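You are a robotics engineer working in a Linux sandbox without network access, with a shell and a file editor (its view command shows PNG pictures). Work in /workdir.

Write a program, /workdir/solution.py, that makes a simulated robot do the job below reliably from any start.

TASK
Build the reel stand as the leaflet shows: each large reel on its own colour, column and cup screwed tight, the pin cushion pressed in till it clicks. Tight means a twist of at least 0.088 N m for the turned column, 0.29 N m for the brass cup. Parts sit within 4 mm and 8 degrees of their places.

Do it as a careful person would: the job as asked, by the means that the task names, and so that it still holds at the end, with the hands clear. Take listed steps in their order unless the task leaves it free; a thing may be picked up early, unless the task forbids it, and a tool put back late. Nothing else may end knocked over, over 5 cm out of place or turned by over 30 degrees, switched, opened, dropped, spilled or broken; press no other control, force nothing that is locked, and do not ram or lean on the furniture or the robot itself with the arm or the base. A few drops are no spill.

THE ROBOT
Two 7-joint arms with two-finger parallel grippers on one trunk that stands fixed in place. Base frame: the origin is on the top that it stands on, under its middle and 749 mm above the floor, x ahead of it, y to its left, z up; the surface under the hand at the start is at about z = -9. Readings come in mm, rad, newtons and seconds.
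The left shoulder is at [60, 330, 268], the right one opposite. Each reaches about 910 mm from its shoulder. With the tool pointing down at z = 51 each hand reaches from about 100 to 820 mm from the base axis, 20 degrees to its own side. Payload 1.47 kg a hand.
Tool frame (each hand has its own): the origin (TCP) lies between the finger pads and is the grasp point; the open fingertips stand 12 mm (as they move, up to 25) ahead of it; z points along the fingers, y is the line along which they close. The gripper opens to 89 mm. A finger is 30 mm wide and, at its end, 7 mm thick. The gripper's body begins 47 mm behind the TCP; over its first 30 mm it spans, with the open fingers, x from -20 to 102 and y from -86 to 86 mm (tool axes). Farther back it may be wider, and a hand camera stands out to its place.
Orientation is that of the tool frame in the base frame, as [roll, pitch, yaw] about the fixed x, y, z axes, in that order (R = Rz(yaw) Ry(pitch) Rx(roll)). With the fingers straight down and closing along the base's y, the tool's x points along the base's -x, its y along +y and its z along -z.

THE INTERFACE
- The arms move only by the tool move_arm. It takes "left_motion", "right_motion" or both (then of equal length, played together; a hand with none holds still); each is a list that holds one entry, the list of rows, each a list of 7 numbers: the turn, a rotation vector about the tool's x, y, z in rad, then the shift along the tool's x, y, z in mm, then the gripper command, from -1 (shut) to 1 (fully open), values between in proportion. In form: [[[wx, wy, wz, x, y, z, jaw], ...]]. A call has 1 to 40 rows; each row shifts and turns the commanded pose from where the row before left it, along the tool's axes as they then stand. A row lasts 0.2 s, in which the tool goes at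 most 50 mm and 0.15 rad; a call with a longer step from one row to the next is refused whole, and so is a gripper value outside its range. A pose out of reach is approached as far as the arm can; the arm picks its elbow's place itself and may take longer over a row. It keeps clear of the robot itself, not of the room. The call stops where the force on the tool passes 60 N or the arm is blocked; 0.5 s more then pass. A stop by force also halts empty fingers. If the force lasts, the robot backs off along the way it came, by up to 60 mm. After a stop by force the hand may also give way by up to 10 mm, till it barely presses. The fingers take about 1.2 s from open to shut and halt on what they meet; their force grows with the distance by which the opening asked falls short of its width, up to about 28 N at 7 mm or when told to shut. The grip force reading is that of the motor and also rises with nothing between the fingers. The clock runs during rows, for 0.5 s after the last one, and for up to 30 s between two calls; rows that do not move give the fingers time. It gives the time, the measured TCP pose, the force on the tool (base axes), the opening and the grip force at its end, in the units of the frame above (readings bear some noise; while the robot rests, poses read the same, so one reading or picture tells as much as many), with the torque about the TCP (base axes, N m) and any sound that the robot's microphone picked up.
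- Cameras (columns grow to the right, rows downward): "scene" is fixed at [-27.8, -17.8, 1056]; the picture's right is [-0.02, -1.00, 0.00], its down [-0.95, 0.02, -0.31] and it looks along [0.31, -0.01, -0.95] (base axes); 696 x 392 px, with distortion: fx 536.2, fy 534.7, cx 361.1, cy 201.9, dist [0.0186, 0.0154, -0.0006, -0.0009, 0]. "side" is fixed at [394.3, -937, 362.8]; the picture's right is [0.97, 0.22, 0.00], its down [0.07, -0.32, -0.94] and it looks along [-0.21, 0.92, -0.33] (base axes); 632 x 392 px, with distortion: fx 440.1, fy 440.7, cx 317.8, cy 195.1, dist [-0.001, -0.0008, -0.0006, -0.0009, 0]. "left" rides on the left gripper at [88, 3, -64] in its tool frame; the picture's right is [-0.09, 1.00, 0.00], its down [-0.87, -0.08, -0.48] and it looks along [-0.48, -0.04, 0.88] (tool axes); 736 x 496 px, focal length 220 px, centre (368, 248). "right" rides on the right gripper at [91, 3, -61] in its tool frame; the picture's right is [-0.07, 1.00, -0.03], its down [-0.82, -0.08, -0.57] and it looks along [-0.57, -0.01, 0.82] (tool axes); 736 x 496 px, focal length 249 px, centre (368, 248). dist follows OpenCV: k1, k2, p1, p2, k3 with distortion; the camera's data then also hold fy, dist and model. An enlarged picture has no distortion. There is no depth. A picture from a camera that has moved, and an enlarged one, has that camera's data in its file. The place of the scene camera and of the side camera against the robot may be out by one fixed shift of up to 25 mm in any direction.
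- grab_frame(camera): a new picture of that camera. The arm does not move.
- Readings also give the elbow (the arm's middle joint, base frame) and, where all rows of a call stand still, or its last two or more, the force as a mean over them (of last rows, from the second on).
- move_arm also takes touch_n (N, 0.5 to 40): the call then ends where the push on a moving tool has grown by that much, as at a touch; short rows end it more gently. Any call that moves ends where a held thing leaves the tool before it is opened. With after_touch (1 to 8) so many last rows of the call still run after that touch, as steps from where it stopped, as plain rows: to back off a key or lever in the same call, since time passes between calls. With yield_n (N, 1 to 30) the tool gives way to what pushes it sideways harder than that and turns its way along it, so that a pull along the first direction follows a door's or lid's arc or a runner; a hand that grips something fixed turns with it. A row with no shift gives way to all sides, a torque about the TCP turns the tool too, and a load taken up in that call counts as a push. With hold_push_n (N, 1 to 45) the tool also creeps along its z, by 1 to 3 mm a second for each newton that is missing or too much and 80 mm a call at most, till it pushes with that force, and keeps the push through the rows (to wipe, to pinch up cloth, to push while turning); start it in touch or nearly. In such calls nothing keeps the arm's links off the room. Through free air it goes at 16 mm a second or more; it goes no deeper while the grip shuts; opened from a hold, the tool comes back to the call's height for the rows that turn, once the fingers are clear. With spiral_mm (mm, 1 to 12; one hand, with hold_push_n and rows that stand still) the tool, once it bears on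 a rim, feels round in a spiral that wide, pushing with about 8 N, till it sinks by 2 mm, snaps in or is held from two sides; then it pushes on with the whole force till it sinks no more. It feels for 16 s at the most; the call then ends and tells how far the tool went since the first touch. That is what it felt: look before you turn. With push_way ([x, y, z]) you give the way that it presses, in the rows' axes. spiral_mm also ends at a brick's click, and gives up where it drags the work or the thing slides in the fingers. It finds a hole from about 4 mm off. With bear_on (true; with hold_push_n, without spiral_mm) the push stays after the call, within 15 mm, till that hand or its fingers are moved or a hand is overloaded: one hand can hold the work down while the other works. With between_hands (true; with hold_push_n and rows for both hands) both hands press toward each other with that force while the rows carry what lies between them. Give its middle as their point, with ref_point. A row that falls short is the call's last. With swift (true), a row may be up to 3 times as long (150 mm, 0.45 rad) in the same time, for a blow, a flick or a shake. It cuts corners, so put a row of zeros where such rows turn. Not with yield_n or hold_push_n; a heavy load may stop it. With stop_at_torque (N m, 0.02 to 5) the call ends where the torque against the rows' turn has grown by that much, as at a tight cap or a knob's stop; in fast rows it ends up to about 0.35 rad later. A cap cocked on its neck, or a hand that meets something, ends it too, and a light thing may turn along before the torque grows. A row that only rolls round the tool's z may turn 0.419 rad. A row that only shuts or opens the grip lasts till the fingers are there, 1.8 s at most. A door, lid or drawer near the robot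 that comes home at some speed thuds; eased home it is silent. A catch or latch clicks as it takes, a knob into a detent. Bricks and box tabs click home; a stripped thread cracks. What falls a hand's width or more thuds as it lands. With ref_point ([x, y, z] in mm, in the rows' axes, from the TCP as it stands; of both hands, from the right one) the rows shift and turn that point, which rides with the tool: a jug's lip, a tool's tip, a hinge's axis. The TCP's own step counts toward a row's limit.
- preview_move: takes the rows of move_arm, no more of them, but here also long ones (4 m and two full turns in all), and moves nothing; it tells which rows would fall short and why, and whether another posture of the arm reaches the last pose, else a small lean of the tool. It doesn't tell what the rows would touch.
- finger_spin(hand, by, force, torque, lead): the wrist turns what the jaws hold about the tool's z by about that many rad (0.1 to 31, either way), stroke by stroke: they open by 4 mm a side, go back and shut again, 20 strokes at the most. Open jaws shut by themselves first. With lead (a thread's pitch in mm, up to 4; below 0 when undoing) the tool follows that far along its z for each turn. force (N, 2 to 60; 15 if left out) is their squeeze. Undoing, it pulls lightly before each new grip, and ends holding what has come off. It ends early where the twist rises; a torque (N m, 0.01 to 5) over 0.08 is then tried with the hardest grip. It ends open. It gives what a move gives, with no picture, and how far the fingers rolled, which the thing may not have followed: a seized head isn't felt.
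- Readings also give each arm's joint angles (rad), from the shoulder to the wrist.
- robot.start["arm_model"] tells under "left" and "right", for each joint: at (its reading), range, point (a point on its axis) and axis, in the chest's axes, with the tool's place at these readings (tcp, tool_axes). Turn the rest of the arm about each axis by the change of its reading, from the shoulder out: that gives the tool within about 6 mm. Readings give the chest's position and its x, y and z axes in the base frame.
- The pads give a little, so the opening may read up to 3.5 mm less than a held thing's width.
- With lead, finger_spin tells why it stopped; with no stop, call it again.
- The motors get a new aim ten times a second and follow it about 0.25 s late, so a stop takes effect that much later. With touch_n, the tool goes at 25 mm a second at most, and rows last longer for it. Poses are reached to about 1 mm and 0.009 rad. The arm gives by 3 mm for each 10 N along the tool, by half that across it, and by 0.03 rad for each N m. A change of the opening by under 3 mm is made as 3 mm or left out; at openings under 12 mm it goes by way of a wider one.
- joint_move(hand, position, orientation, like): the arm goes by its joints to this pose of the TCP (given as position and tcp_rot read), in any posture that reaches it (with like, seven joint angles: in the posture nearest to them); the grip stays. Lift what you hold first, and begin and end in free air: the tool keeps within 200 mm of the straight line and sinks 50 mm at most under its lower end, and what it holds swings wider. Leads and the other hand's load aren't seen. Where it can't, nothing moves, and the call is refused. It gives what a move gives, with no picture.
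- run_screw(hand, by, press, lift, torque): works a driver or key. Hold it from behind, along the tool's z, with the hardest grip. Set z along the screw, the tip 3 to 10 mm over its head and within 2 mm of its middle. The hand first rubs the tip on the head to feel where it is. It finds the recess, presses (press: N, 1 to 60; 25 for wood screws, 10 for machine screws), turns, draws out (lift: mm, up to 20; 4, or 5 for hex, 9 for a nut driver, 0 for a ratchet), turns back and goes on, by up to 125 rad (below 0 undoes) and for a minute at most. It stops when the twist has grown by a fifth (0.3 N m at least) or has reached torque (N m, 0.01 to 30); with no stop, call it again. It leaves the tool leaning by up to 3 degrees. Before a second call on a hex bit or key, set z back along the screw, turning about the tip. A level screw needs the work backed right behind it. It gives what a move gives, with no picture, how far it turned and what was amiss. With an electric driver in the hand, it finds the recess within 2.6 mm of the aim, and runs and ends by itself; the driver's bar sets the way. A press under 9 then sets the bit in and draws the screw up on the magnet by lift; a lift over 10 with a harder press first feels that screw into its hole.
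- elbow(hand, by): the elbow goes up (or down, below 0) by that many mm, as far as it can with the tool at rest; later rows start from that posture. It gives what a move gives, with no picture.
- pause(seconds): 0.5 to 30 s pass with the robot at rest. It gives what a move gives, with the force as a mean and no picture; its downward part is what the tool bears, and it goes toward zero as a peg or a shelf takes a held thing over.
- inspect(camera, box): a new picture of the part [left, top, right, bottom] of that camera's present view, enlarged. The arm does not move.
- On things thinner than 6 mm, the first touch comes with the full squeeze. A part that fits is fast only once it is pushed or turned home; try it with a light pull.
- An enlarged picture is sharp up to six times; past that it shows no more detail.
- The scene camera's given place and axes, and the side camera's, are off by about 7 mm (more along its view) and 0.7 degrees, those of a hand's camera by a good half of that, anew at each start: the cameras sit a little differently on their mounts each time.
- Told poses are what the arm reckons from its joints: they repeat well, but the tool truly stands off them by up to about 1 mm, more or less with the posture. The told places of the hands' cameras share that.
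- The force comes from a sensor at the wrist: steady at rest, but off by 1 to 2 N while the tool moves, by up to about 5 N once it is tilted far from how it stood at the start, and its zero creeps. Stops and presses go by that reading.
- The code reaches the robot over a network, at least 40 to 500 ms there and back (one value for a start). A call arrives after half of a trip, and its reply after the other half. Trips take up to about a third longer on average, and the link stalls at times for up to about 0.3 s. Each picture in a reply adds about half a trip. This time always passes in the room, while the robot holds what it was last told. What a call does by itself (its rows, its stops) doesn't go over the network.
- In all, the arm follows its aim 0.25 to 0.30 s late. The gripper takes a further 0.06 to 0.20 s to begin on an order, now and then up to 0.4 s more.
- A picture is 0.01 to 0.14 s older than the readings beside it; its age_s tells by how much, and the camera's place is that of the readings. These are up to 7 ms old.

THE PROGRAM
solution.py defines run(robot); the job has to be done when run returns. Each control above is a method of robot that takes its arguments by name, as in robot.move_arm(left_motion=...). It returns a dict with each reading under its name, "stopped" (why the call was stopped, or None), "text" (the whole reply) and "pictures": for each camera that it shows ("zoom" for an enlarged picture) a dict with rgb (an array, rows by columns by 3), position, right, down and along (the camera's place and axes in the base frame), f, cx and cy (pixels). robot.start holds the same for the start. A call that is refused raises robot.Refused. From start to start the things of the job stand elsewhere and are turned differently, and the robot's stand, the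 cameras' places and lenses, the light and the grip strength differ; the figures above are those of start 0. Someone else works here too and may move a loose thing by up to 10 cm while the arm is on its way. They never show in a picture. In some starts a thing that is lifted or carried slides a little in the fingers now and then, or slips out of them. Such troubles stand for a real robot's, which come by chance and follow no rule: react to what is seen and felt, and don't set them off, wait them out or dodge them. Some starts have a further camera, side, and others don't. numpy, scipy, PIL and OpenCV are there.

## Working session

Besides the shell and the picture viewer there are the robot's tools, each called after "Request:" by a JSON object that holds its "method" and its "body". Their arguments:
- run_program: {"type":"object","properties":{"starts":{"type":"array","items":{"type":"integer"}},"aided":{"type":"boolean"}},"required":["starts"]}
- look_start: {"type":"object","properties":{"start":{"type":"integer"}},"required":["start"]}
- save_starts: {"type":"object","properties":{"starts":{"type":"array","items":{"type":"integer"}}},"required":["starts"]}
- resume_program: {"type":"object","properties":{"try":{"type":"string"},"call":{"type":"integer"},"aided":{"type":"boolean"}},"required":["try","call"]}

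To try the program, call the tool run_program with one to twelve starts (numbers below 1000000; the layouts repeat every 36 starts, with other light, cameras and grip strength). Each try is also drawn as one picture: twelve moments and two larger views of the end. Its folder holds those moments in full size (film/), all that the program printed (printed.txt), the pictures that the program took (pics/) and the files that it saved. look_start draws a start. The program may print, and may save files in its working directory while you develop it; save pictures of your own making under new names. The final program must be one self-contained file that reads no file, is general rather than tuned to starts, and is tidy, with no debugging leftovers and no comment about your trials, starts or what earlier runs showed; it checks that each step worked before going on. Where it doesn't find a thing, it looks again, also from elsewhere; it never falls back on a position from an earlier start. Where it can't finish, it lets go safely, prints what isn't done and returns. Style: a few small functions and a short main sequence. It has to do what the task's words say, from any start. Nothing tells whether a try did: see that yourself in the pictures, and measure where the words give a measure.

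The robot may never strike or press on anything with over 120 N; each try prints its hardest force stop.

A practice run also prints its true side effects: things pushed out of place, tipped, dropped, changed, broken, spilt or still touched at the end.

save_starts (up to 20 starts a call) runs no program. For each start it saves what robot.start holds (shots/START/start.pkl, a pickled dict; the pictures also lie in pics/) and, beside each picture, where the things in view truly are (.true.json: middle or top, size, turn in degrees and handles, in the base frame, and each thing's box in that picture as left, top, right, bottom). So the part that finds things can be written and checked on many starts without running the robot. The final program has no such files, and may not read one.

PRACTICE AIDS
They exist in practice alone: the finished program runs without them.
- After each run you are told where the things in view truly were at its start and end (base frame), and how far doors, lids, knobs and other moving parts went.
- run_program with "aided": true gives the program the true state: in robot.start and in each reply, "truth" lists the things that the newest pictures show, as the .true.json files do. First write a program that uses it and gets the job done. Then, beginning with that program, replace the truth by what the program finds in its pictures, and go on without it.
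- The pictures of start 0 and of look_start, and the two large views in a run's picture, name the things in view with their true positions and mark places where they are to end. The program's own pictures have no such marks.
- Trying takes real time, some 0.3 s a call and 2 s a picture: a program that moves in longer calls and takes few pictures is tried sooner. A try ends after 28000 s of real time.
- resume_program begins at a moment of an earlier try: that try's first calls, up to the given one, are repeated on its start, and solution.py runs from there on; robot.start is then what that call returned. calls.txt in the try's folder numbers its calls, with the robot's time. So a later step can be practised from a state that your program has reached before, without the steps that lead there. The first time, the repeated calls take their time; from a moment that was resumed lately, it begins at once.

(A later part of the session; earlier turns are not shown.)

View /tmp/m1.png

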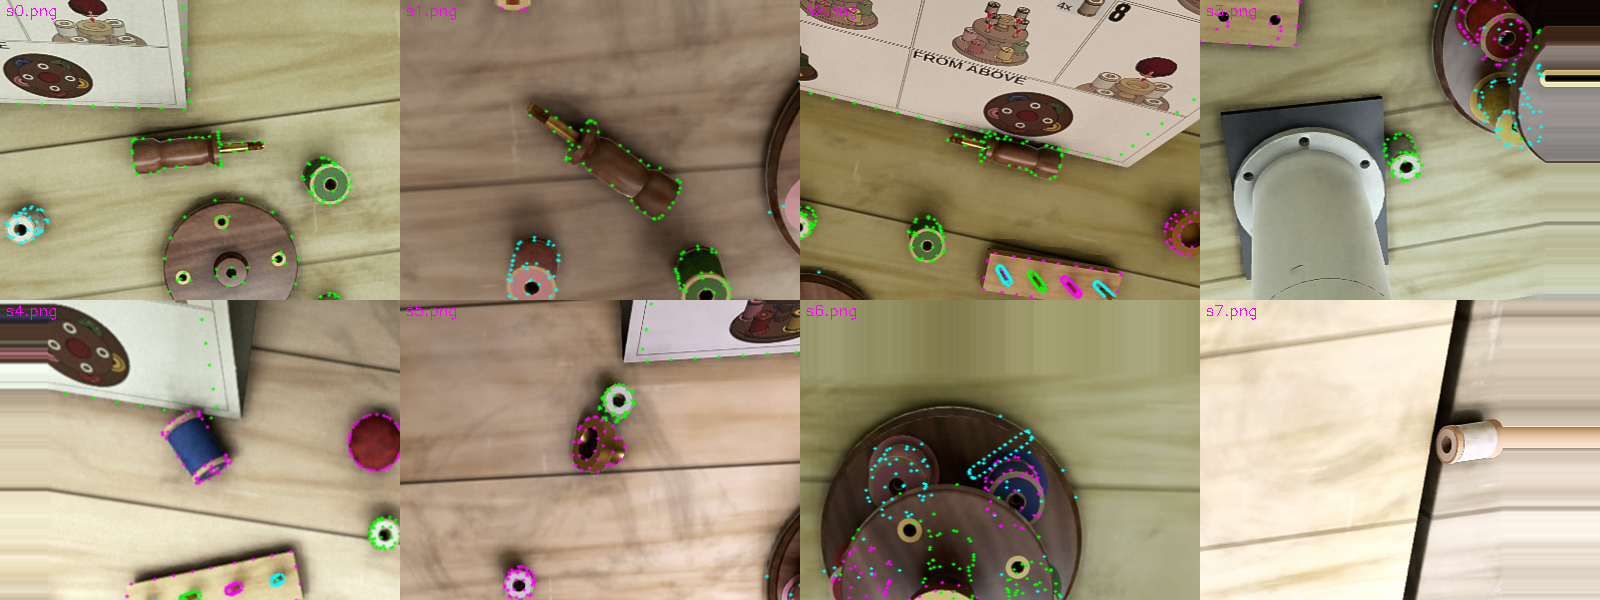

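```bash
cd /workdir && wc -l src/*.py && cat src/a_head.py src/b_shapes.py src/c_vision.py src/d_arm.py
```

```text
   88 src/a_head.py
  123 src/b_shapes.py
  194 src/c_vision.py
  149 src/d_arm.py
  197 src/e_bench.py
  204 src/f_find.py
  177 src/g_handle.py
  128 src/h_job.py
 1260 total
"""Builds the reel stand with two arms, guided by the hand cameras and the wrist sensors.

Lengths are in mm, angles in rad; a pose is a 4 x 4 matrix in the base frame.
"""
from contextlib import suppress
from dataclasses import dataclass, replace
from itertools import product

import cv2
import numpy as np
from numpy import pi
from numpy.linalg import inv, norm
from scipy.optimize import least_squares, linear_sum_assignment
from scipy.spatial.distance import cdist
from scipy.spatial.transform import Rotation


class Failed(Exception):
    """A step did not work out."""


class OutOfReach(Failed):
    """A move cannot be made; nothing has been disturbed."""


# ---------------------------------------------------------------- poses

def shift(x=0.0, y=0.0, z=0.0):
    pose = np.eye(4)
    pose[:3, 3] = x, y, z
    return pose


def turn(x=0.0, y=0.0, z=0.0):
    pose = np.eye(4)
    pose[:3, :3] = Rotation.from_rotvec([x, y, z]).as_matrix()
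    return pose


def nudge(six):
    return shift(*six[:3]) @ turn(*six[3:])


def pivoted(pose, pivot, change):
    return pivot @ change @ inv(pivot) @ pose


def pointing(at, heading, tilt=0.0):
    """The tool pointing down, with its camera looking along the heading; a tilt raises the camera."""
    return shift(*at) @ turn(z=heading) @ turn(y=pi + tilt)


def place(pose):
    return pose[:3, 3]


def rotvec(pose):
    return Rotation.from_matrix(pose[:3, :3]).as_rotvec()


def apply(pose, points):
    return np.asarray(points) @ pose[:3, :3].T + place(pose)


def unit(vectors):
    return vectors / (norm(vectors, axis=-1, keepdims=True) + 1e-9)


def wrap(angle):
    return (angle + pi) % (2 * pi) - pi


def bearing(vector):
    return np.arctan2(vector[1], vector[0])


def around(count, span=2 * pi):
    return np.arange(count) * span / count


def circle(count, radius=1.0):
    angles = around(count)
    return radius * np.c_[np.cos(angles), np.sin(angles), 0 * angles]


def box(xs, ys, zs, step):
    return np.array(list(product(*(np.linspace(a, b, int((b - a) / step) + 2) for a, b in (xs, ys, zs)))))


# ---------------------------------------------------------------- shapes

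@dataclass
class Shape:
    """Turned bodies, further visible edges, and discs (x, y, z, radius) that fill the volume."""
    bodies: tuple = ()
    edges: tuple = ()
    discs: tuple = ()

    def __add__(self, other):
        return Shape(self.bodies + other.bodies, self.edges + other.edges, self.discs + other.discs)

    def moved(self, to=(0, 0, 0), scale=1.0):
        return Shape(tuple((at * scale + to, profile * scale) for at, profile in self.bodies),
                     tuple(edge * scale + to for edge in self.edges),
                     tuple(np.multiply(disc, scale) + [*to, 0] for disc in self.discs))

    def posts(self, pose):
        """Upright cylinders (x, y, top, radius) that cover the shape at this pose."""
        discs = np.array(self.discs, float)
        posts = np.c_[apply(pose, discs[:, :3]), discs[:, 3]]
        posts[:, 2] += discs[:, 3] * norm(pose[:2, 2])
        return posts

    def rims(self, margin=0):
        return np.vstack([circle(12, radius + margin) + [x, y, z] for x, y, z, radius in self.discs])


def subdivide(corners, step=4):
    corners = np.array(corners, float)
    runs = [np.linspace(a, b, int(norm(b - a) / step) + 1, endpoint=False)
            for a, b in zip(corners, corners[1:])]
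    return np.vstack(runs + [corners[-1]])


def turned(*profile):
    """A body of revolution, given as (radius, height) from the foot up."""
    closed = np.vstack([(0, profile[0][1]), subdivide(profile), (0, profile[-1][1])])
    return Shape(bodies=((np.zeros(3), closed),), discs=tuple((0, 0, z, r) for r, z in subdivide(profile, 10)))


def line(*corners):
    points = subdivide(corners)
    return Shape(edges=(np.stack([points[:-1], points[1:]], 1),))


def rings(height, *radii):
    return sum((line(*(circle(48, r) + [0, 0, height])[np.arange(-1, 48)]) for r in radii), Shape())


def copies(shape, places):
    return sum((shape.moved(at) for at in places), Shape())


def silhouette(profile, eye):
    """The edges of a turned body's mesh that lie between faces toward and away from the eye."""
    mesh = profile[:, :1, None] * circle(48) + profile[:, 1:, None] * [0, 0, 1]
    beside = np.roll(mesh, 1, 1)
    facing = (np.cross(mesh[1:] - beside[:-1], beside[1:] - mesh[:-1]) * (eye - mesh[1:])).sum(-1) > 0
    along = np.stack([mesh[:-1], mesh[1:]], 2)[facing != np.roll(facing, -1, 1)]
    across = np.stack([mesh, beside], 2)[1:-1][facing[1:] != facing[:-1]]
    return np.vstack([along, across])


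def hidden(shape, points, eye):
    """Tests each line of sight where it crosses a body's sections, and where it comes nearest to its axis."""
    rays, covered = unit(eye - points), np.zeros(len(points), bool)
    for at, profile in shape.bodies:
        starts, (radii, heights) = points - at, profile.T
        lengths = (heights - starts[:, 2:]) / (rays[:, 2:] + 1e-9)
        crossings = starts[:, None, :2] + lengths[..., None] * rays[:, None, :2]
        covered |= ((lengths > 0.7) & (norm(crossings, axis=2) < radii - 0.25)).any(1)
        nearest = -(starts * rays)[:, :2].sum(1) / (1 + 1e-9 - rays[:, 2] ** 2)
        x, y, z = (starts + np.maximum(nearest, 1)[:, None] * rays).T
        covered |= np.hypot(x, y) < np.interp(z, heights, radii, 0, 0) - 0.25
    return covered


def outline(shape, pose, eye, count):
    """Points and tangents, spread over the edges of the shape that are seen from the eye."""
    eye = apply(inv(pose), eye)
    edges = np.vstack([*shape.edges, *(silhouette(profile, eye - at) + at for at, profile in shape.bodies)])
    edges = edges[~hidden(shape, edges.mean(1), eye)]
    lengths = np.cumsum(np.minimum(norm(edges[:, 1] - edges[:, 0], axis=1), 4))
    edges = apply(pose, edges[np.searchsorted(lengths, around(count, lengths[-1]))])
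    return edges.mean(1), unit(edges[:, 1] - edges[:, 0])


def reel(radius, height, label, bore):
    thread = 0.95 * radius
    return (turned((radius, 0), (radius, 3.5), (thread, 3.5), (thread, height - 3.5),
                   (radius, height - 3.5), (radius, height))
            + rings(0, radius, label, bore) + rings(3.5, thread)
            + rings(height, radius, label, bore) + rings(height - 3.5, thread))


SPOTS = circle(5, 60) + [0, 0, 18]
HOLES = circle(4, 44) + [0, 0, 15]
SLOTS = np.array([[x, 0, 5] for x in (-54, -18, 18, 54)])
BASE = (turned((90, 0), (90, 16), (88, 18))
        + copies(rings(0.3, 22.5) + turned((3.5, 0), (3.5, 34), (2.4, 36)), SPOTS))
COLUMN = (turned((15, 0), (15, 16), (11.5, 25), (12.3, 46), (11.8, 54), (10.3, 63), (15, 68), (15, 72),
                 (3.8, 72), (3.8, 108), (2.5, 110)) + rings(0, 15, 4) + rings(72, 15))
LARGE = reel(17, 44, 14.45, 5.9)
SMALL = reel(12.5, 30, 10.6, 5.55)
TIER = (turned((61, 0), (61, 13.5), (59.5, 15), (14, 15), (14, 27), (13, 28)) + rings(28, 4.35)
        + copies(rings(0, 3.7, 6.8), HOLES))
CUP = turned((11, 0), (11, 2), (8.8, 10), (11, 19), (22, 19), (22, 30)) + rings(30, 22, 13.3) + rings(0, 11, 4)
PIN = turned((2.5, 0), (3.4, 2.4), (3.4, 41.6), (2.5, 44)) + rings(0, 2.5) + rings(44, 2.5)
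CUSHION = (turned((12.5, 0), (12.5, 8), (19, 9), (21.5, 14), (21.3, 20.5), (18, 26), (13, 29), (5, 30))
           + rings(0, 12.5))
BLOCK = (copies(turned((20, 0), (20, 20)), [(x, 0, 0) for x in range(-50, 51, 10)])
         + Shape(discs=tuple((x, y, 20, 8) for x in (-64, 64) for y in (-14, 14))))
FULL_BLOCK = (line((-70, -20, 20), (70, -20, 20), (70, 20, 20), (-70, 20, 20), (-70, -20, 20))
              + copies(turned((3.4, 15), (3.4, 41.6), (2.5, 44)), SLOTS))
LEAFLET = (line((100, -208, 173), (0, -208, 2), (0, 208, 2), (100, 208, 173))
           + Shape(discs=tuple((z * 0.57 + 17, y, z + 30, 22) for z in range(0, 270, 30) for y in range(-200, 201, 25))))
ROBOT_FEET = (turned((57, 0), (57, 55), (38, 60), (38, 150))
              + copies(turned((64, 0), (64, 12), (50, 25), (50, 330))
                       + Shape(discs=tuple((x, y, 0, 20) for x in range(-60, 61, 20) for y in (-45, 0, 45))),
                       [(60, 330, 0), (60, -330, 0)]))


# ---------------------------------------------------------------- seeing

class View:
    """A hand camera's picture. `mount` is that camera's correction, shared by all its views."""

    def __init__(self, picture, mount):
        self.image = np.log(picture["rgb"].astype(np.float32) + 15)
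        self.size = complex(*self.image.shape[1::-1])
        self.focal, self.centre = picture["f"], complex(picture["cx"] - 0.5, picture["cy"] - 0.5)
        self.told = shift(*picture["position"])
        self.told[:3, :3] = np.transpose([picture[axis] for axis in ("right", "down", "along")])
        self.mount, self.fields = mount, {}
        self.hand, self.screens = [], []  # shapes with their poses, which may hide what is looked for

    @property
    def pose(self):
        return self.told @ self.mount

    def project(self, points):
        """Pixels as complex numbers, column + 1j * row."""
        x, y, z = np.moveaxis(apply(inv(self.pose), points), -1, 0)
        return self.centre + self.focal * (x + 1j * y) / np.maximum(z, 1)

    def border(self, pixels):
        rest = self.size - 1 - 1j - pixels
        return np.minimum(np.minimum(pixels.real, pixels.imag), np.minimum(rest.real, rest.imag))

    def colours(self, pixels, blur=0.7):
        return cv2.remap(cv2.GaussianBlur(self.image, (0, 0), blur), np.float32(pixels.real),
                         np.float32(pixels.imag), cv2.INTER_CUBIC, borderMode=cv2.BORDER_REPLICATE)

    def edges(self, shrink):
        if shrink not in self.fields:
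            self.fields[shrink] = edge_field(cv2.resize(self.image, None, None, shrink, shrink, cv2.INTER_AREA))
        return self.fields[shrink]

    def outline(self, shape, pose, count):
        eye = place(self.pose)
        points, tangents = outline(shape, pose, eye, count)
        seen = self.border(self.project(points)) > 3
        for screen, at in self.hand + self.screens:
            seen &= ~hidden(screen, apply(inv(at), points), apply(inv(at), eye))
        return points[seen], tangents[seen]


def edge_field(image):
    """Sharp edges as complex numbers of twice their normal's angle; soft shading is left out."""
    dx, dy = np.gradient(cv2.GaussianBlur(image, (0, 0), 0.5), axis=(0, 1))
    slopes = ((dx + 1j * dy) ** 2).sum(2)
    steep = np.sqrt(abs(slopes))
    sharp = np.maximum(steep - 0.85 * cv2.GaussianBlur(steep, (0, 0), 2.5), 0)
    return slopes / (abs(slopes) + 1e-9) * sharp / (sharp + 0.04)


class Chart:
    """The directions of the edges in some views, laid out on level planes over a part of the table."""

    def __init__(self, views, low, high, step):
        self.views, self.step, self.planes = views, step, {}
        self.cells = np.moveaxis(np.mgrid[low[0]:high[0]:step, low[1]:high[1]:step], 0, -1)
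        self.shape = self.cells.shape[:2]
        self.spare = self.shape[1] * int(180 / step)

    def covered(self, posts):
        mask = np.zeros(self.shape, np.uint8)
        for x, y, _, radius in np.rint((posts - [*self.cells[0, 0], 0, 0]) / self.step).astype(int).tolist():
            cv2.circle(mask, (y, x), radius, 1, -1)
        return mask > 0

    def plane(self, z):
        if z not in self.planes:
            points = np.insert(self.cells, 2, z, axis=2)
            total, weights = 0, 0.01
            for view in self.views:
                pixels, rays = view.project(points), place(view.pose) - points
                weight = np.clip(view.border(pixels) / 8, 0, 1) * unit(rays)[..., 2] ** 6
                image = view.colours(pixels, 0.4 * self.step * view.focal / max(rays[0, 0, 2], 50))
                total += weight * edge_field(image)
                weights += weight
            field = np.pad((total / weights).ravel(), self.spare)
            self.planes[z] = np.float32([field.real, field.imag])
        return self.planes[z]

    def match(self, points, tangents):
        """For each cell, how well the edges agree with an outline that is shifted there."""
        wanted = -np.exp(2j * bearing(tangents.T))
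        wanted -= 0.8 * wanted.mean()  # grain that runs all one way earns little
        score = np.zeros(self.shape, np.float32).ravel()
        for (x, y, z), way in zip(np.rint(points / [self.step, self.step, 3]).astype(int), wanted / abs(wanted).sum()):
            first = self.spare + x * self.shape[1] + y
            score += np.float32([way.real, way.imag]) @ self.plane(3 * z)[:, first:first + score.size]
        return score.reshape(self.shape)


def nearest_edges(view, points, tangents, reach):
    """Searches across an outline for edges: their pixels, the normals (in mm a pixel), their strengths."""
    pixels = view.project(points)
    along = view.project(points + 0.1 * tangents) - pixels
    along /= abs(along) + 1e-12
    per_mm = view.focal / apply(inv(view.pose), points)[:, 2].mean()
    half = int(2 * reach * per_mm) + 6
    steps = np.arange(-half, half + 1) / 2
    lines = pixels[:, None] + 1j * along[:, None] * steps
    left, right = (view.colours(lines + side * along[:, None], 1.2) for side in (-1, 1))
    across = norm((left + right)[:, 4:] - (left + right)[:, :-4], axis=2) / 2
    strength = across / (across + 0.06 + norm(left - right, axis=2)[:, 2:-2])
    peaks = (across[:, 1:-1] >= across[:, 2:]) & (across[:, 1:-1] >= across[:, :-2])
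    strength, steps = strength[:, 1:-1] * peaks, steps[3:-3]
    strength *= 1 - 0.4 * (steps / steps[0]) ** 2
    return pixels + 1j * along * steps[strength.argmax(1)], 1j * along / per_mm, strength.max(1)


def fit(view, shape, guess, pivot, slack, reach=1.5):
    """Draws a shape onto the picture's edges. Gives its pose and the share of its outline that is there.

    `slack` tells how far the pose may differ from the guess along and about the pivot's axes.
    """
    def posed(change):
        return pivoted(guess, pivot, nudge(change * slack))

    def misses(change):
        offsets = view.project(apply(posed(change), points)) - pixels
        return np.r_[np.arctan(3 * (offsets * normals.conj()).real / width) * strength, change]

    best = np.zeros(6)
    for width in np.geomspace(reach, 0.5, 5):
        points, tangents = view.outline(shape, posed(best), 300)
        if len(points) < 20:
            return guess, 0.0
        pixels, normals, strength = nearest_edges(view, points, tangents, width)
        points = apply(inv(posed(best)), points)
        best = least_squares(misses, best, method="lm", max_nfev=100).x
    return posed(best), np.sum(strength > 0.4) / (len(strength) + 10)


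def sweep(view, shape, guess, pivot, spans):
    """Of a grid of poses around the guess, the one whose outline agrees best with the picture."""
    points, tangents = view.outline(shape, guess, 160)
    if len(points) < 10:
        return guess
    shrink = np.clip(round(norm(place(view.pose) - place(pivot)) / view.focal / 0.7, 1), 0.2, 1)
    field = view.edges(shrink)
    wanted = np.exp(2j * np.angle(view.project(points + 0.1 * tangents) - view.project(points)))
    wanted -= 0.5 * wanted.mean()
    points = apply(inv(pivot), points)
    steps = np.repeat([1.0, 1.5 / norm(points, axis=1).max()], 3)
    grids = [step * np.arange(-int(span / step), int(span / step) + 1) for span, step in zip(spans, steps)]
    shifts, results = np.array(list(product(*grids[:3]))), []
    for angles in product(*grids[3:]):
        pixels = (view.project(apply(pivot, apply(turn(*angles), points) + shifts[:, None])) + 0.5 + 0.5j) * shrink
        cells = np.ravel_multi_index((pixels.imag.astype(int), pixels.real.astype(int)), field.shape, "clip")
        scores = (field.take(cells) * wanted).real.mean(1)
        results.append((scores.max() - 0.02 * norm(angles), *shifts[scores.argmax()], *angles))
    return pivoted(guess, pivot, nudge(max(results)[1:]))


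def search(chart, shape, rests, allowed=True, count=1):
    """The best few places on a chart for a shape in one of its resting poses, as (score, pose)."""
    best = np.zeros(chart.shape, np.float32)
    which = np.zeros(best.shape, int)
    for index, rest in enumerate(rests):
        points, tangents = outline(shape, rest, (0.1, 0, 3000), 120)
        level = abs(tangents[:, 2]) < 0.9
        score = chart.match(points[level], tangents[level]) * allowed
        which[score > best] = index
        best = np.maximum(best, score)
    found = []
    for _ in range(count):
        cell = np.unravel_index(best.argmax(), best.shape)
        found.append((best[cell], shift(*chart.cells[cell]) @ rests[which[cell]]))
        best[norm(chart.cells - chart.cells[cell], axis=2) < 18] = 0
    return found


def search_sizes(chart, shape, rests, scales):
    """The best place for a shape of unknown size, as (score, pose, scale)."""
    return max(((*search(chart, shape.moved(scale=scale), rests)[0], scale) for scale in scales),
               key=lambda found: found[0])


def facing(views, point):
    """The few views that show a point best."""
    showing = [view for view in views if view.border(view.project(point)) > 15]
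    return sorted(showing, key=lambda view: norm(place(view.pose) - point))[:3]


def hue(views, points):
    """Red and blue against green at some points, with each picture's colour cast taken out."""
    colours = [np.median(view.colours(view.project(points[None]))[0], 0) - np.median(view.image, (0, 1))
               for view in facing(views, points.mean(0))]
    red, green, blue = np.mean(colours, 0)
    return np.array([red - green, blue - green])


# ---------------------------------------------------------------- arms

TIP = 24.5  # how far the fingertips stand ahead of the tool point
HOVER = shift(z=70)


class Link:
    """Passes calls on to the robot, and keeps its newest readings and all that it has told."""

    def __init__(self, robot):
        self.robot, self.readings, self.told = robot, dict(robot.start), []

    def __call__(self, control, **arguments):
        try:
            reply = getattr(self.robot, control)(**arguments)
        except self.robot.Refused as refusal:
            raise OutOfReach(f"{control} was refused: {refusal}") from None
        self.readings.update(reply)
        self.told.append(reply["text"])
        return reply


class Arm:
    def __init__(self, link, name):
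        self.link, self.name, self.side = link, name, 1 if name == "left" else -1
        self.model = {key: np.array(value, float) for key, value in link.readings["arm_model"][name].items()}
        self.chest = np.array(link.readings["chest position"])
        self.gap, self.mount = self.read("opening"), np.eye(4)
        self.camera = View(link("grab_frame", camera=name)["pictures"][name], self.mount)
        self.lens = inv(self.pose) @ self.camera.told
        self.home = pointing((270, self.side * 350, 500), pi)
        self.load = self.hold = None  # the part in the fingers, and its pose in the tool frame

    def read(self, name):
        return np.array(self.link.readings[f"{self.name}_{name}"], float)

    @property
    def pose(self):
        return nudge([*self.read("position"), *Rotation.from_euler("xyz", self.read("tcp_rot")).as_rotvec()])

    def outward(self, point):
        return bearing(point[:2] - self.model["point"][0, :2])

    def roll_left(self):
        """How far the wrist can still roll on about the tool's z."""
        return 2.8 - self.read("joint angles")[6] * self.model["axis"][6] @ self.model["tool_axes"][2]

    def chain(self, joints):
        """The tool's pose, and a point and the axis of each joint, at these joint angles."""
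        model, pose, points, axes = self.model, shift(*self.chest), [], []
        turns = Rotation.from_rotvec(model["axis"] * (joints - model["at"])[:, None]).as_matrix()
        for point, axis, rotation in zip(model["point"], model["axis"], turns):
            points.append(apply(pose, point))
            axes.append(pose[:3, :3] @ axis)
            pose[:3, :3] = pose[:3, :3] @ rotation
            pose[:3, 3] = points[-1] - pose[:3, :3] @ point
        pose[:3] = np.c_[pose[:3, :3] @ model["tool_axes"].T, apply(pose, model["tcp"])]
        return pose, np.array(points), np.array(axes)

    def solve(self, goal):
        """Joint angles for a pose, with the elbow up and every joint off its limits; else None."""
        sense, outward = self.model["axis"][0, 2], self.outward(apply(goal, [0, 0, -200]))
        joints = np.array([sense * outward, 0, 0, 2.2, 0, 0.8, -sense * wrap(bearing(goal[:, 0]) - outward)])
        for _ in range(25):
            pose, points, axes = self.chain(joints)
            error = np.r_[place(goal) - place(pose), 300 * rotvec(goal @ inv(pose))]
            if norm(error) < 0.3:
                joints[6] = wrap(joints[6])
                low, high = self.model["range"].T
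                return joints if min(*(joints - low), *(high - joints)) > 0.08 else None
            rates = np.c_[np.cross(axes, place(pose) - points), 300 * axes].T * [1, 1, 0, 1, 1, 1, 1]
            step = rates.T @ np.linalg.solve(rates @ rates.T + 25 * np.eye(6), error)
            joints = joints + step / max(1, 2 * abs(step).max())
        return None

    def limbs(self, joints):
        """Centres of balls, of some 55 mm radius, along the arm from the shoulder to the gripper."""
        pose, points, axes = self.chain(joints)
        housings = [points[joint] + aside * axes[joint] for joint in (1, 3) for aside in (-55, 55)]
        return np.vstack([housings, subdivide([*points, apply(pose, [0, 0, -60])], 60)])

    def hull(self, gap):
        """Points on the hand, in the tool frame."""
        half = gap / 2
        finger = np.vstack([box((-15, 15), (half, half + 7), (11, TIP), 7),
                            box((-15, 15), (half, half + 13), (-20, 11), 9),
                            box((-17, 17), (half, half + 20), (-32, -20), 12),
                            box((-17, 17), (0, half + 35), (-47, -32), 16),
                            box((-25, 25), (0, half + 46), (-130, -47), 18)])
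        camera = apply(self.lens, box((-16, 16), (-16, 16), (-32, 2), 12))
        return np.vstack([finger, finger * [1, -1, 1], camera, box((-56, -30), (-17, 17), (-125, -85), 18)])

    def play(self, rows, **options):
        """Runs rows of (turn, shift). Tells whether a touch or twist that was asked for ended them."""
        rows = [[*map(float, row), float(np.clip(self.gap / 44.5 - 1, -1, 1))] for row in rows]
        for first in range(0, len(rows), 40):
            reply = self.link("move_arm", **{f"{self.name}_motion": [rows[first:first + 40]]}, **options)
            stop = reply["stopped"]
            if stop and (not options or "left the tool" in stop):
                raise Failed(stop)
            if stop:
                return True
        return False

    def move(self, goal, step=35.0, **options):
        """Goes straight to a pose, by so many mm a row at most."""
        change = inv(self.pose) @ goal
        spin = rotvec(change)
        count = int(max(norm(place(change)) / step, norm(spin) / 0.13)) + 1
        return self.play([np.r_[spin, apply(turn(*(-spin * row / count)), place(change))] / count
                          for row in range(count)], **options)

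    def preview(self, goal):
        change = inv(self.pose) @ goal
        row = np.r_[rotvec(change), place(change), 0].tolist()
        if "fall short" in self.link("preview_move", **{f"{self.name}_motion": [[row]]})["text"]:
            raise OutOfReach("the arm would fall short")

    def swing(self, joints):
        goal = self.chain(joints)[0]
        angles = Rotation.from_matrix(goal[:3, :3]).as_euler("xyz")
        stop = self.link("joint_move", hand=self.name, position=place(goal).tolist(),
                         orientation=angles.tolist(), like=joints.tolist())["stopped"]
        if stop:
            raise Failed(stop)

    def grip(self, gap):
        self.gap = gap
        self.play(np.zeros((1, 6)))

    def press(self, force, rows=6, spin=0.0, **options):
        """Pushes straight down, rolling by `spin` in each row."""
        return self.play([[0, 0, spin, 0, 0, 0]] * rows, hold_push_n=force,
                         push_way=(-self.pose[2, :3]).tolist(), **options)

    def look(self, shape, pose, margin, past_load=True):
        """An enlarged view of where a shape is expected."""
        self.camera.told = self.pose @ self.lens
        pixels, size = self.camera.project(apply(pose, shape.rims(margin))), self.camera.size
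        across, down = np.clip(pixels.real, 0, size.real), np.clip(pixels.imag, 0, size.imag)
        corners = [int(edge) for edge in (across.min(), down.min(), across.max(), down.max())]
        view = View(self.link("inspect", camera=self.name, box=corners)["pictures"]["zoom"], self.mount)
        pads = [(x, side * (self.read("opening") / 2 + 6), 0) for x in (-10, -3, 3, 10) for side in (-1, 1)]
        view.hand.append((copies(turned((6.5, -45), (6.5, TIP)), pads), self.pose))
        if self.load and past_load:
            view.hand.append((self.load.shape, self.pose @ self.hold))
        return view
```

```bash
cd /workdir && cat src/e_bench.py src/f_find.py
```

```text
# ---------------------------------------------------------------- the bench

@dataclass(eq=False)
class Thing:
    name: str
    shape: Shape
    host: str = None  # what it goes on
    seat: tuple = (0, 0, 0)  # where its foot belongs on the stand
    waist: float = 0  # the height on it down to which the fingers go
    depth: float = 0  # how far it sinks onto its host
    proud: float = 0  # how much of that is left for screwing or pressing
    tilts: tuple = (0,)  # the ways it can come to rest
    pose: np.ndarray = None
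    marks: Shape = None  # what to look for, where that is not its shape

    @property
    def looks(self):
        return self.marks or self.shape

    @property
    def height(self):
        return self.shape.rims()[:, 2].max()

    def width(self, low, high):
        profile = subdivide(self.shape.bodies[0][1], 1)
        return 2 * profile[(profile[:, 1] > low) & (profile[:, 1] < high), 0].max()

    @property
    def middle(self):
        return self.middle_at(self.pose)

    def middle_at(self, pose):
        return apply(pose, [0, 0, self.height / 2])


DECKS = {"base": 18, "tier": 105}  # the heights of the stand's flat tops


def parts_list():
    """The parts in the leaflet's order."""
    rows = [("column", COLUMN, "base", [(0, 0, 18)], (57, 13, 4), (pi / 2, 0)),
            ("large reel", LARGE, "base", SPOTS, (20, 36, 0), (0, pi / 2)),
            ("tier", TIER, "base", [(0, 0, 90)], (17.5, 38, 0), (0,)),
            ("cup", CUP, "tier", [(0, 0, 118)], (15, 10, 4), (0, 1.05, pi / 2, pi)),
            ("pin", PIN, "tier", HOLES + [0, 0, 78], (22, 12, 0), (pi / 2,)),
            ("small reel", SMALL, "tier", HOLES + [0, 0, 90], (14, 32, 0), (0, pi / 2)),
            ("cushion", CUSHION, "cup", [(0, 0, 140)], (11, 8, 1.5), (0, 0.95, pi / 2, pi))]
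    return [Thing(name, shape, host, seat, *sizes, tilts)
            for name, shape, host, seats, sizes, tilts in rows for seat in seats]


class Bench:
    """The arms, and what is known of the things in front of them."""

    def __init__(self, robot):
        self.link = Link(robot)
        self.arms = [Arm(self.link, name) for name in ("left", "right")]
        self.base, self.block = Thing("base", BASE), Thing("block", BLOCK)
        self.leaflet, self.feet = Thing("leaflet", LEAFLET), Thing("robot", ROBOT_FEET, pose=np.eye(4))
        self.scale, self.built, self.loose = 1.0, [self.base], parts_list()
        self.sized, self.surveys = False, 0
        self.misses, self.tried = [], []  # for the part at hand: places it was not at, and poses already tried

    @property
    def table(self):
        return self.base.pose[2, 3]

    def resize(self):
        """Gives the things the size that the base was found to have."""
        for thing in (self.base, self.block, *self.loose):
            thing.shape, thing.seat = thing.shape.moved(scale=self.scale), np.multiply(thing.seat, self.scale)
            thing.waist, thing.depth = thing.waist * self.scale, thing.depth * self.scale
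        self.block.marks, self.sized = FULL_BLOCK.moved(scale=self.scale), True

    def things(self, skip=()):
        return [thing for thing in (self.feet, self.leaflet, self.block, *self.built, *self.loose)
                if thing.pose is not None and thing not in skip]

    def other(self, arm):
        return self.arms[arm is self.arms[0]]

    def host(self, part):
        return next(thing for thing in self.built if thing.name == part.host)

    def seat(self, part):
        return self.base.pose @ shift(*part.seat)

    def set_stand(self, thing, pose):
        """Puts the stand where one of its parts was seen."""
        for each in self.built:
            each.pose = pose @ shift(*np.subtract(each.seat, thing.seat))

    def tick_off(self):
        """Counts the next part as built. Pins show how the tier is turned once its holes are covered."""
        part = self.loose.pop(0)
        self.built.append(part)
        part.pose, host = self.seat(part), self.host(part)
        if part.name == "pin":
            host.marks = host.looks + part.shape.moved(part.seat - host.seat)

    def screens(self, point, but):
        return [(thing.shape, thing.pose) for thing in self.things([but]) if norm(thing.middle - point) < 120]

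    def posts(self, skip=()):
        return np.vstack([thing.shape.posts(thing.pose) for thing in self.things(skip)])

    def clearance(self, points, skip=()):
        """Each point's distance from the nearest thing, up to 80 mm."""
        room, posts = np.full(len(points), 80.0), self.posts(skip)
        outside = posts[:, :3] - np.clip(posts[:, :3], points.min(0), points.max(0) + [0, 0, np.inf])
        for x, y, top, radius in posts[norm(outside, axis=1) < posts[:, 3] + 80]:
            aside = np.hypot(points[:, 0] - x, points[:, 1] - y) - radius
            room = np.minimum(room, np.maximum(aside, points[:, 2] - top))
        return room


# ---------------------------------------------------------------- getting about

def stations(arm, start, end):
    """Joint angles on a way that changes the posture only over the table, not out to the side."""
    outward = arm.side * arm.model["axis"][0, 2]
    inner = [np.r_[outward * min(outward * joints[0], 0.12), joints[1:]] for joints in (start, end)]
    return [start, *np.linspace(*inner, int(abs(inner[1][0] - inner[0][0])) + 2), end]


def headroom(bench, arm, start, end):
    """How near the hand and its load come to anything between two poses, up to 20 mm."""
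    ends = [arm.solve(start) if start[2, 3] > arm.pose[2, 3] else arm.read("joint angles"), arm.solve(end)]
    if any(joints is None for joints in ends):
        return -np.inf
    hand = arm.hull(arm.read("opening"))
    if arm.load:
        hand = np.vstack([hand, apply(arm.hold, arm.load.shape.rims())])
    return min(20, *(bench.clearance(apply(arm.chain(joints)[0], hand), [arm.load]).min()
                     for joints in subdivide(stations(arm, *ends), 0.15)))


def glide(bench, arm, goal):
    """Takes the hand to a pose by the lowest way that is clear."""
    best = (0, None, None)
    for floor in (0, 160, 200, 240, 300, 400):
        ends = [shift(z=max(0, floor - pose[2, 3])) @ pose for pose in (arm.pose, goal)]
        best = max(best, (headroom(bench, arm, *ends), *ends), key=lambda way: way[0])
        if best[0] >= 20:
            break
    room, start, end = best
    if room <= 0:
        raise OutOfReach("the hand has no clear way")
    if start[2, 3] > arm.pose[2, 3] + 1:
        arm.move(start)
    for joints in stations(arm, arm.read("joint angles"), arm.solve(end)):
        if abs(joints - arm.read("joint angles")).max() > 0.05:
            arm.swing(joints)
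    arm.move(goal)


def park(bench, arm):
    if norm(place(arm.pose) - place(arm.home)) > 10:
        glide(bench, arm, arm.home)


def travel(bench, arm, goal):
    park(bench, bench.other(arm))
    glide(bench, arm, goal)


def hover(bench, options, what):
    """Brings a hand over the easiest (effort, arm, pose, ...) that the robot can do. Gives that choice."""
    for cost, arm, tool, *more in sorted(options, key=lambda option: option[0]):
        if cost < np.inf:
            with suppress(OutOfReach):
                travel(bench, arm, HOVER @ tool)
                arm.preview(tool)
                bench.tried.append(tool)
                return arm, tool, *more
    raise Failed(f"no hand can get at {what}")


def effort(bench, arm, tool, gap, part=None):
    """How awkward a pose is for an arm: infinite where it is out of reach or would hit something."""
    hand = apply(tool, arm.hull(gap))
    if hand[:, 2].min() < bench.table + 0.3 or tool[2, 2] > -0.5:
        return np.inf
    room, joints = bench.clearance(hand, [part]).min(), arm.solve(tool)
    if room < 1 or joints is None or arm.solve(HOVER @ tool) is None:
        return np.inf
    limbs, other = arm.limbs(joints), bench.other(arm)
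    parked = other.limbs(other.solve(other.home))
    apart = min(cdist(limbs, parked).min() - 130, cdist(hand, parked).min() - 55)
    if apart < 1 or bench.clearance(limbs[-6:-1], [part]).min() < 45:
        return np.inf
    extent = np.maximum(abs(hand).max(0), abs(limbs).max(0) + 55)[:2]
    beyond = extent - np.maximum(abs(place(tool)[:2]) + 50, (640, 450))  # there may be a wall
    again = sum(norm(place(old) - place(tool)) < 30 and norm(rotvec(inv(old) @ tool)) < 0.3 for old in bench.tried)
    return 5 * again + 12 / room + 60 / apart + 0.1 * joints[6] ** 2 + 0.1 * beyond.clip(0).sum()


# ---------------------------------------------------------------- finding things

SIZES = np.arange(0.9, 1.11, 0.02)


def overlook(bench):
    """Pictures of the whole table, from other places each time."""
    views, (ahead, aside, _) = [], circle(5, 30)[bench.surveys % 5] * (bench.surveys > 0)
    bench.surveys += 1
    for arm in bench.arms:
        arm.grip(89)
        for x, y, tilt, aim in ((330, 360, 0, 160), (400, 360, 0.35, 460), (400, 110, 0.35, 460), (310, 110, 0, 160)):
            travel(bench, arm, pointing((x - abs(ahead), arm.side * (y - abs(aside)), 400), pi, tilt))
            views.append(arm.look(BASE, shift(aim, arm.side * y * 1.15), 115))
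    return views


def find_stand(bench, views, scales):
    """Finds the stand as far as it is built; its x axis is to point at the red spot."""
    chart = Chart(views, (60, -500), (640, 500), 3)
    known = bench.base.pose is not None
    level = shift(z=bench.table) @ turn(z=bearing(bench.base.pose[:, 0])) if known else shift(z=-5)
    shape = sum((thing.shape.moved(thing.seat) for thing in bench.built), Shape())
    rests = [level @ turn(z=yaw - pi / 5) for yaw in around(24, 2 * pi / 5)]
    score, pose, scale = search_sizes(chart, shape, rests, scales)
    if score < 0.25:
        raise Failed("the base is not to be seen")
    if not any(thing.name == "tier" for thing in bench.built):
        hues = [hue(views, apply(pose, (circle(12, 12) + spot) * scale * bench.scale)) for spot in SPOTS]
        pose = pose @ turn(z=around(5)[np.argmax(np.array(hues)[:, 0])])
    bench.set_stand(bench.base, pose)
    return scale


def find_leaflet(bench, views):
    rests = [shift(z=bench.table) @ turn(z=yaw) for yaw in np.arange(-0.24, 0.25, 0.02)]
    _, pose, scale = search_sizes(Chart(views, (380, -620), (800, 620), 3), LEAFLET, rests, SIZES)
    bench.leaflet.shape, bench.leaflet.pose = LEAFLET.moved(scale=scale), pose


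def circle_base(bench, arm):
    """Views of the base from several sides, each with the base's pose as seen from the camera."""
    sightings, shape = [], BASE.moved(scale=bench.scale)
    for spin, distance, tilt in ((0, 400, 0), (-1.1, 280, 0), (-2.2, 140, 0), (-1.3, 170, 0.4), (0, 170, -0.3),
                                 (1.3, 170, 0.4), (2.2, 140, 0)):
        pose = bench.base.pose
        tool = pointing(place(pose), arm.outward(place(pose)) + pi + spin, tilt) @ shift(z=-distance - 5)
        if effort(bench, arm, tool, 89) == np.inf:
            continue
        with suppress(OutOfReach):
            travel(bench, arm, tool)
            view = arm.look(shape, pose, 15)
            pose = sweep(view, shape, pose, pose, (15, 15, 0, 0, 0, 0.06))
            pose, quality = fit(view, shape, pose, pose, (9, 9, 9, 0.03, 0.03, 0.1), 8)
            if quality < 0.7:
                raise Failed("the base is not where it was seen")
            sightings.append((view, inv(view.pose) @ pose))
            bench.base.pose = shift(*place(pose)[:2], bench.table) @ turn(z=bearing(pose[:, 0]))
    return sightings


def calibrate(bench):
    """Finds how the cameras sit on the hands, along with the base's place and size."""
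    def misses(x):
        spots, mounts = apply(base(x), SPOTS * x[4]), x[5:].reshape(2, 6)
        rays = [unit(apply(inv(view.told @ nudge(mount)), spots)) - unit(apply(seen, SPOTS * bench.scale))
                for mount, own in zip(mounts, sightings) for view, seen in own]
        return np.r_[400 * np.ravel(rays), np.ravel(mounts / np.repeat([4, 0.007], 3))]

    def base(x):
        return bench.base.pose @ shift(*x[:3]) @ turn(z=x[3])

    sightings = [circle_base(bench, arm) for arm in bench.arms]
    best = least_squares(misses, np.r_[np.zeros(4), bench.scale, np.zeros(12)])
    if min(map(len, sightings)) < 3 or abs(best.fun[:-12]).max() > 3:
        raise Failed("the views of the base do not agree")
    bench.base.pose, bench.scale = base(best.x), best.x[4]
    for arm, mount in zip(bench.arms, best.x[5:].reshape(2, 6)):
        arm.mount[:] = nudge(mount)


def resting(thing, tilt):
    """Poses of a thing that rests on a level at this tilt, with its middle over the origin."""
    pose = turn(y=tilt) @ shift(z=-thing.height / 2)
    points = apply(pose, thing.shape.rims())
    span = 2 * pi if 0 < tilt < pi else {"tier": pi / 2, "block": pi}.get(thing.name, 0)
    yaws = around(int(span * points[:, 0].max() / 3.5) + 1, span)
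    return [shift(z=-points[:, 2].min()) @ turn(z=yaw) @ pose for yaw in yaws]


def guesses(bench, chart, thing, thorough):
    """Where the chart suggests that things of this kind lie; if thorough, in any way and also on the stand."""
    posts, poses = bench.posts(), []
    decks = [(DECKS[deck.name] * bench.scale, chart.covered(deck.shape.posts(deck.pose)))
             for deck in bench.built if deck.name in DECKS and thorough]
    for tilt, (height, area) in product(thing.tilts if thorough else thing.tilts[:1], [(0, True), *decks]):
        free = area & ~chart.covered(posts[posts[:, 2] > bench.table + height + 1])
        rests = [shift(z=bench.table + height) @ rest for rest in resting(thing, tilt)]
        poses += [pose for _, pose in search(chart, thing.looks, rests, free, 2 if height else 12)]
    return poses


def doubt(bench, views, thing, pose):
    """What speaks against an unexpected sighting: an odd way or place to lie, or that it runs on like a seam."""
    axis = apply(pose, np.outer(np.linspace(-0.5, 1.5, 21), [0, 0, thing.height]))
    odd = [abs(pose[2, 2] - np.cos(thing.tilts[0])) > 0.1, axis[10, 2] > bench.table + thing.height / 2 + 10]
    contrast = 1
    if thing.name == "pin":
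        for view in facing(views, axis[10])[:1]:
            colours = view.colours(view.project(axis[None]))[0]
            contrast = min(1, *(norm(colours[6:15].mean(0) - ends.mean(0)) for ends in (colours[1:5], colours[16:20])))
    return 0.1 + 0.08 * sum(odd) + 0.3 * (1 - contrast)


def rate(bench, views, thing, guess):
    """How well the pictures show a thing near a guessed pose, and the pose as fitted."""
    middle, qualities = thing.middle_at(guess), []
    for view in facing(views, middle):
        view.screens = bench.screens(middle, thing)
        if not qualities:
            guess = sweep(view, thing.looks, guess, shift(*middle), (7, 7, 0, 0, 0, 0.06))
        pose, quality = fit(view, thing.looks, guess, shift(*middle), (2, 2, 0, 0, 0, 0.05))
        if quality:
            guess = guess if qualities else pose
            qualities.append(quality)
    return np.mean(sorted(qualities)[-2:] or [0]), guess


def find_kind(bench, views, chart, group, likely, thorough):
    """Gives the things of one kind the best of the places that were expected or that the chart suggests."""
    kind, rated = group[0], []
    for index, guess in enumerate(likely + guesses(bench, chart, kind, thorough)):
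        quality, pose = rate(bench, views, kind, guess)
        quality -= 0.2 * sum(norm(kind.middle_at(pose) - miss) < 12 for miss in bench.misses)
        rated.append((quality - (index >= len(likely)) * doubt(bench, views, kind, pose), pose))
    for thing in group:
        quality, pose = max(rated, key=lambda one: one[0], default=(0, None))
        if quality > 0.4:
            thing.pose = pose
            rated = [one for one in rated if norm(kind.middle_at(one[1]) - thing.middle) > 15]


def find_parts(bench, views):
    """Looks for every loose thing; the striking kinds and the next part claim their places first."""
    chart, sought = Chart(views, (-60, -680), (680, 680), 1.5), bench.loose[0]
    things = [bench.block, *bench.loose]
    expected = [(thing.name, thing.pose) for thing in things if thing.pose is not None]
    expected.append((sought.name, bench.seat(sought)))
    for thing in things:
        thing.pose = None
    for name in dict.fromkeys(("tier", "block", sought.name, "cup", "cushion", "large reel", "small reel", "pin")):
        group, likely = [thing for thing in things if thing.name == name], [p for n, p in expected if n == name]
        if name == "pin" and bench.block.pose is not None:
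            likely += [bench.block.pose @ shift(*slot * bench.scale) for slot in SLOTS]
        if group:
            find_kind(bench, views, chart, group, likely, name == sought.name and bench.surveys > 1)


def share_out(bench, views):
    """Settles which large reel goes on which spot by colour; of like parts, the nearest goes first."""
    for name in ("large reel", "pin", "small reel"):
        group = [part for part in bench.loose if part.name == name]
        found = [replace(part) for part in group if part.pose is not None]
        found.sort(key=lambda one: norm(one.middle - place(bench.seat(group[0]))))
        pairs = zip(group, found)
        if found and name == "large reel":
            ring = circle(12, 10 * bench.scale)
            spots = [hue(views, apply(bench.seat(part), ring)) for part in group]
            reels = [hue(views, one.middle + ring + [0, 0, one.height / 2]) for one in found]
            pairs = [(group[i], found[j]) for i, j in zip(*linear_sum_assignment(cdist(spots, reels) ** 2))]
        for part in group:
            part.pose = None
        for part, one in pairs:
            part.pose = one.pose


def survey(bench):
    """Takes stock of the table; the first time, it also sizes the base and sets the cameras right."""
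    views = overlook(bench)
    if not bench.sized:
        bench.base.pose, bench.scale = None, 1.0
        bench.scale = find_stand(bench, views, SIZES[::2])
        find_leaflet(bench, views)
        calibrate(bench)
        bench.resize()
    find_stand(bench, views, [1.0])
    deck = [thing for thing in bench.built if thing.name in DECKS][-1]
    bench.set_stand(deck, rate(bench, views, deck, deck.pose)[1])
    find_leaflet(bench, views)
    find_parts(bench, views)
    share_out(bench, views)


def locate(bench, arm, thing):
    """A close look at a thing that should be about where it was last seen. Gives its pose."""
    view, pivot = arm.look(thing.shape, thing.pose, 18), shift(*thing.middle)
    view.screens = bench.screens(thing.middle, thing)
    pose = sweep(view, thing.looks, thing.pose, pivot, (10, 10, 0, 0, 0, 0.1))
    pose, quality = fit(view, thing.looks, pose, pivot, (2, 2, 0, 0, 0, 0.05))
    if quality < 0.55:
        raise Failed(f"the {thing.name} is not where it was seen")
    return pose
```

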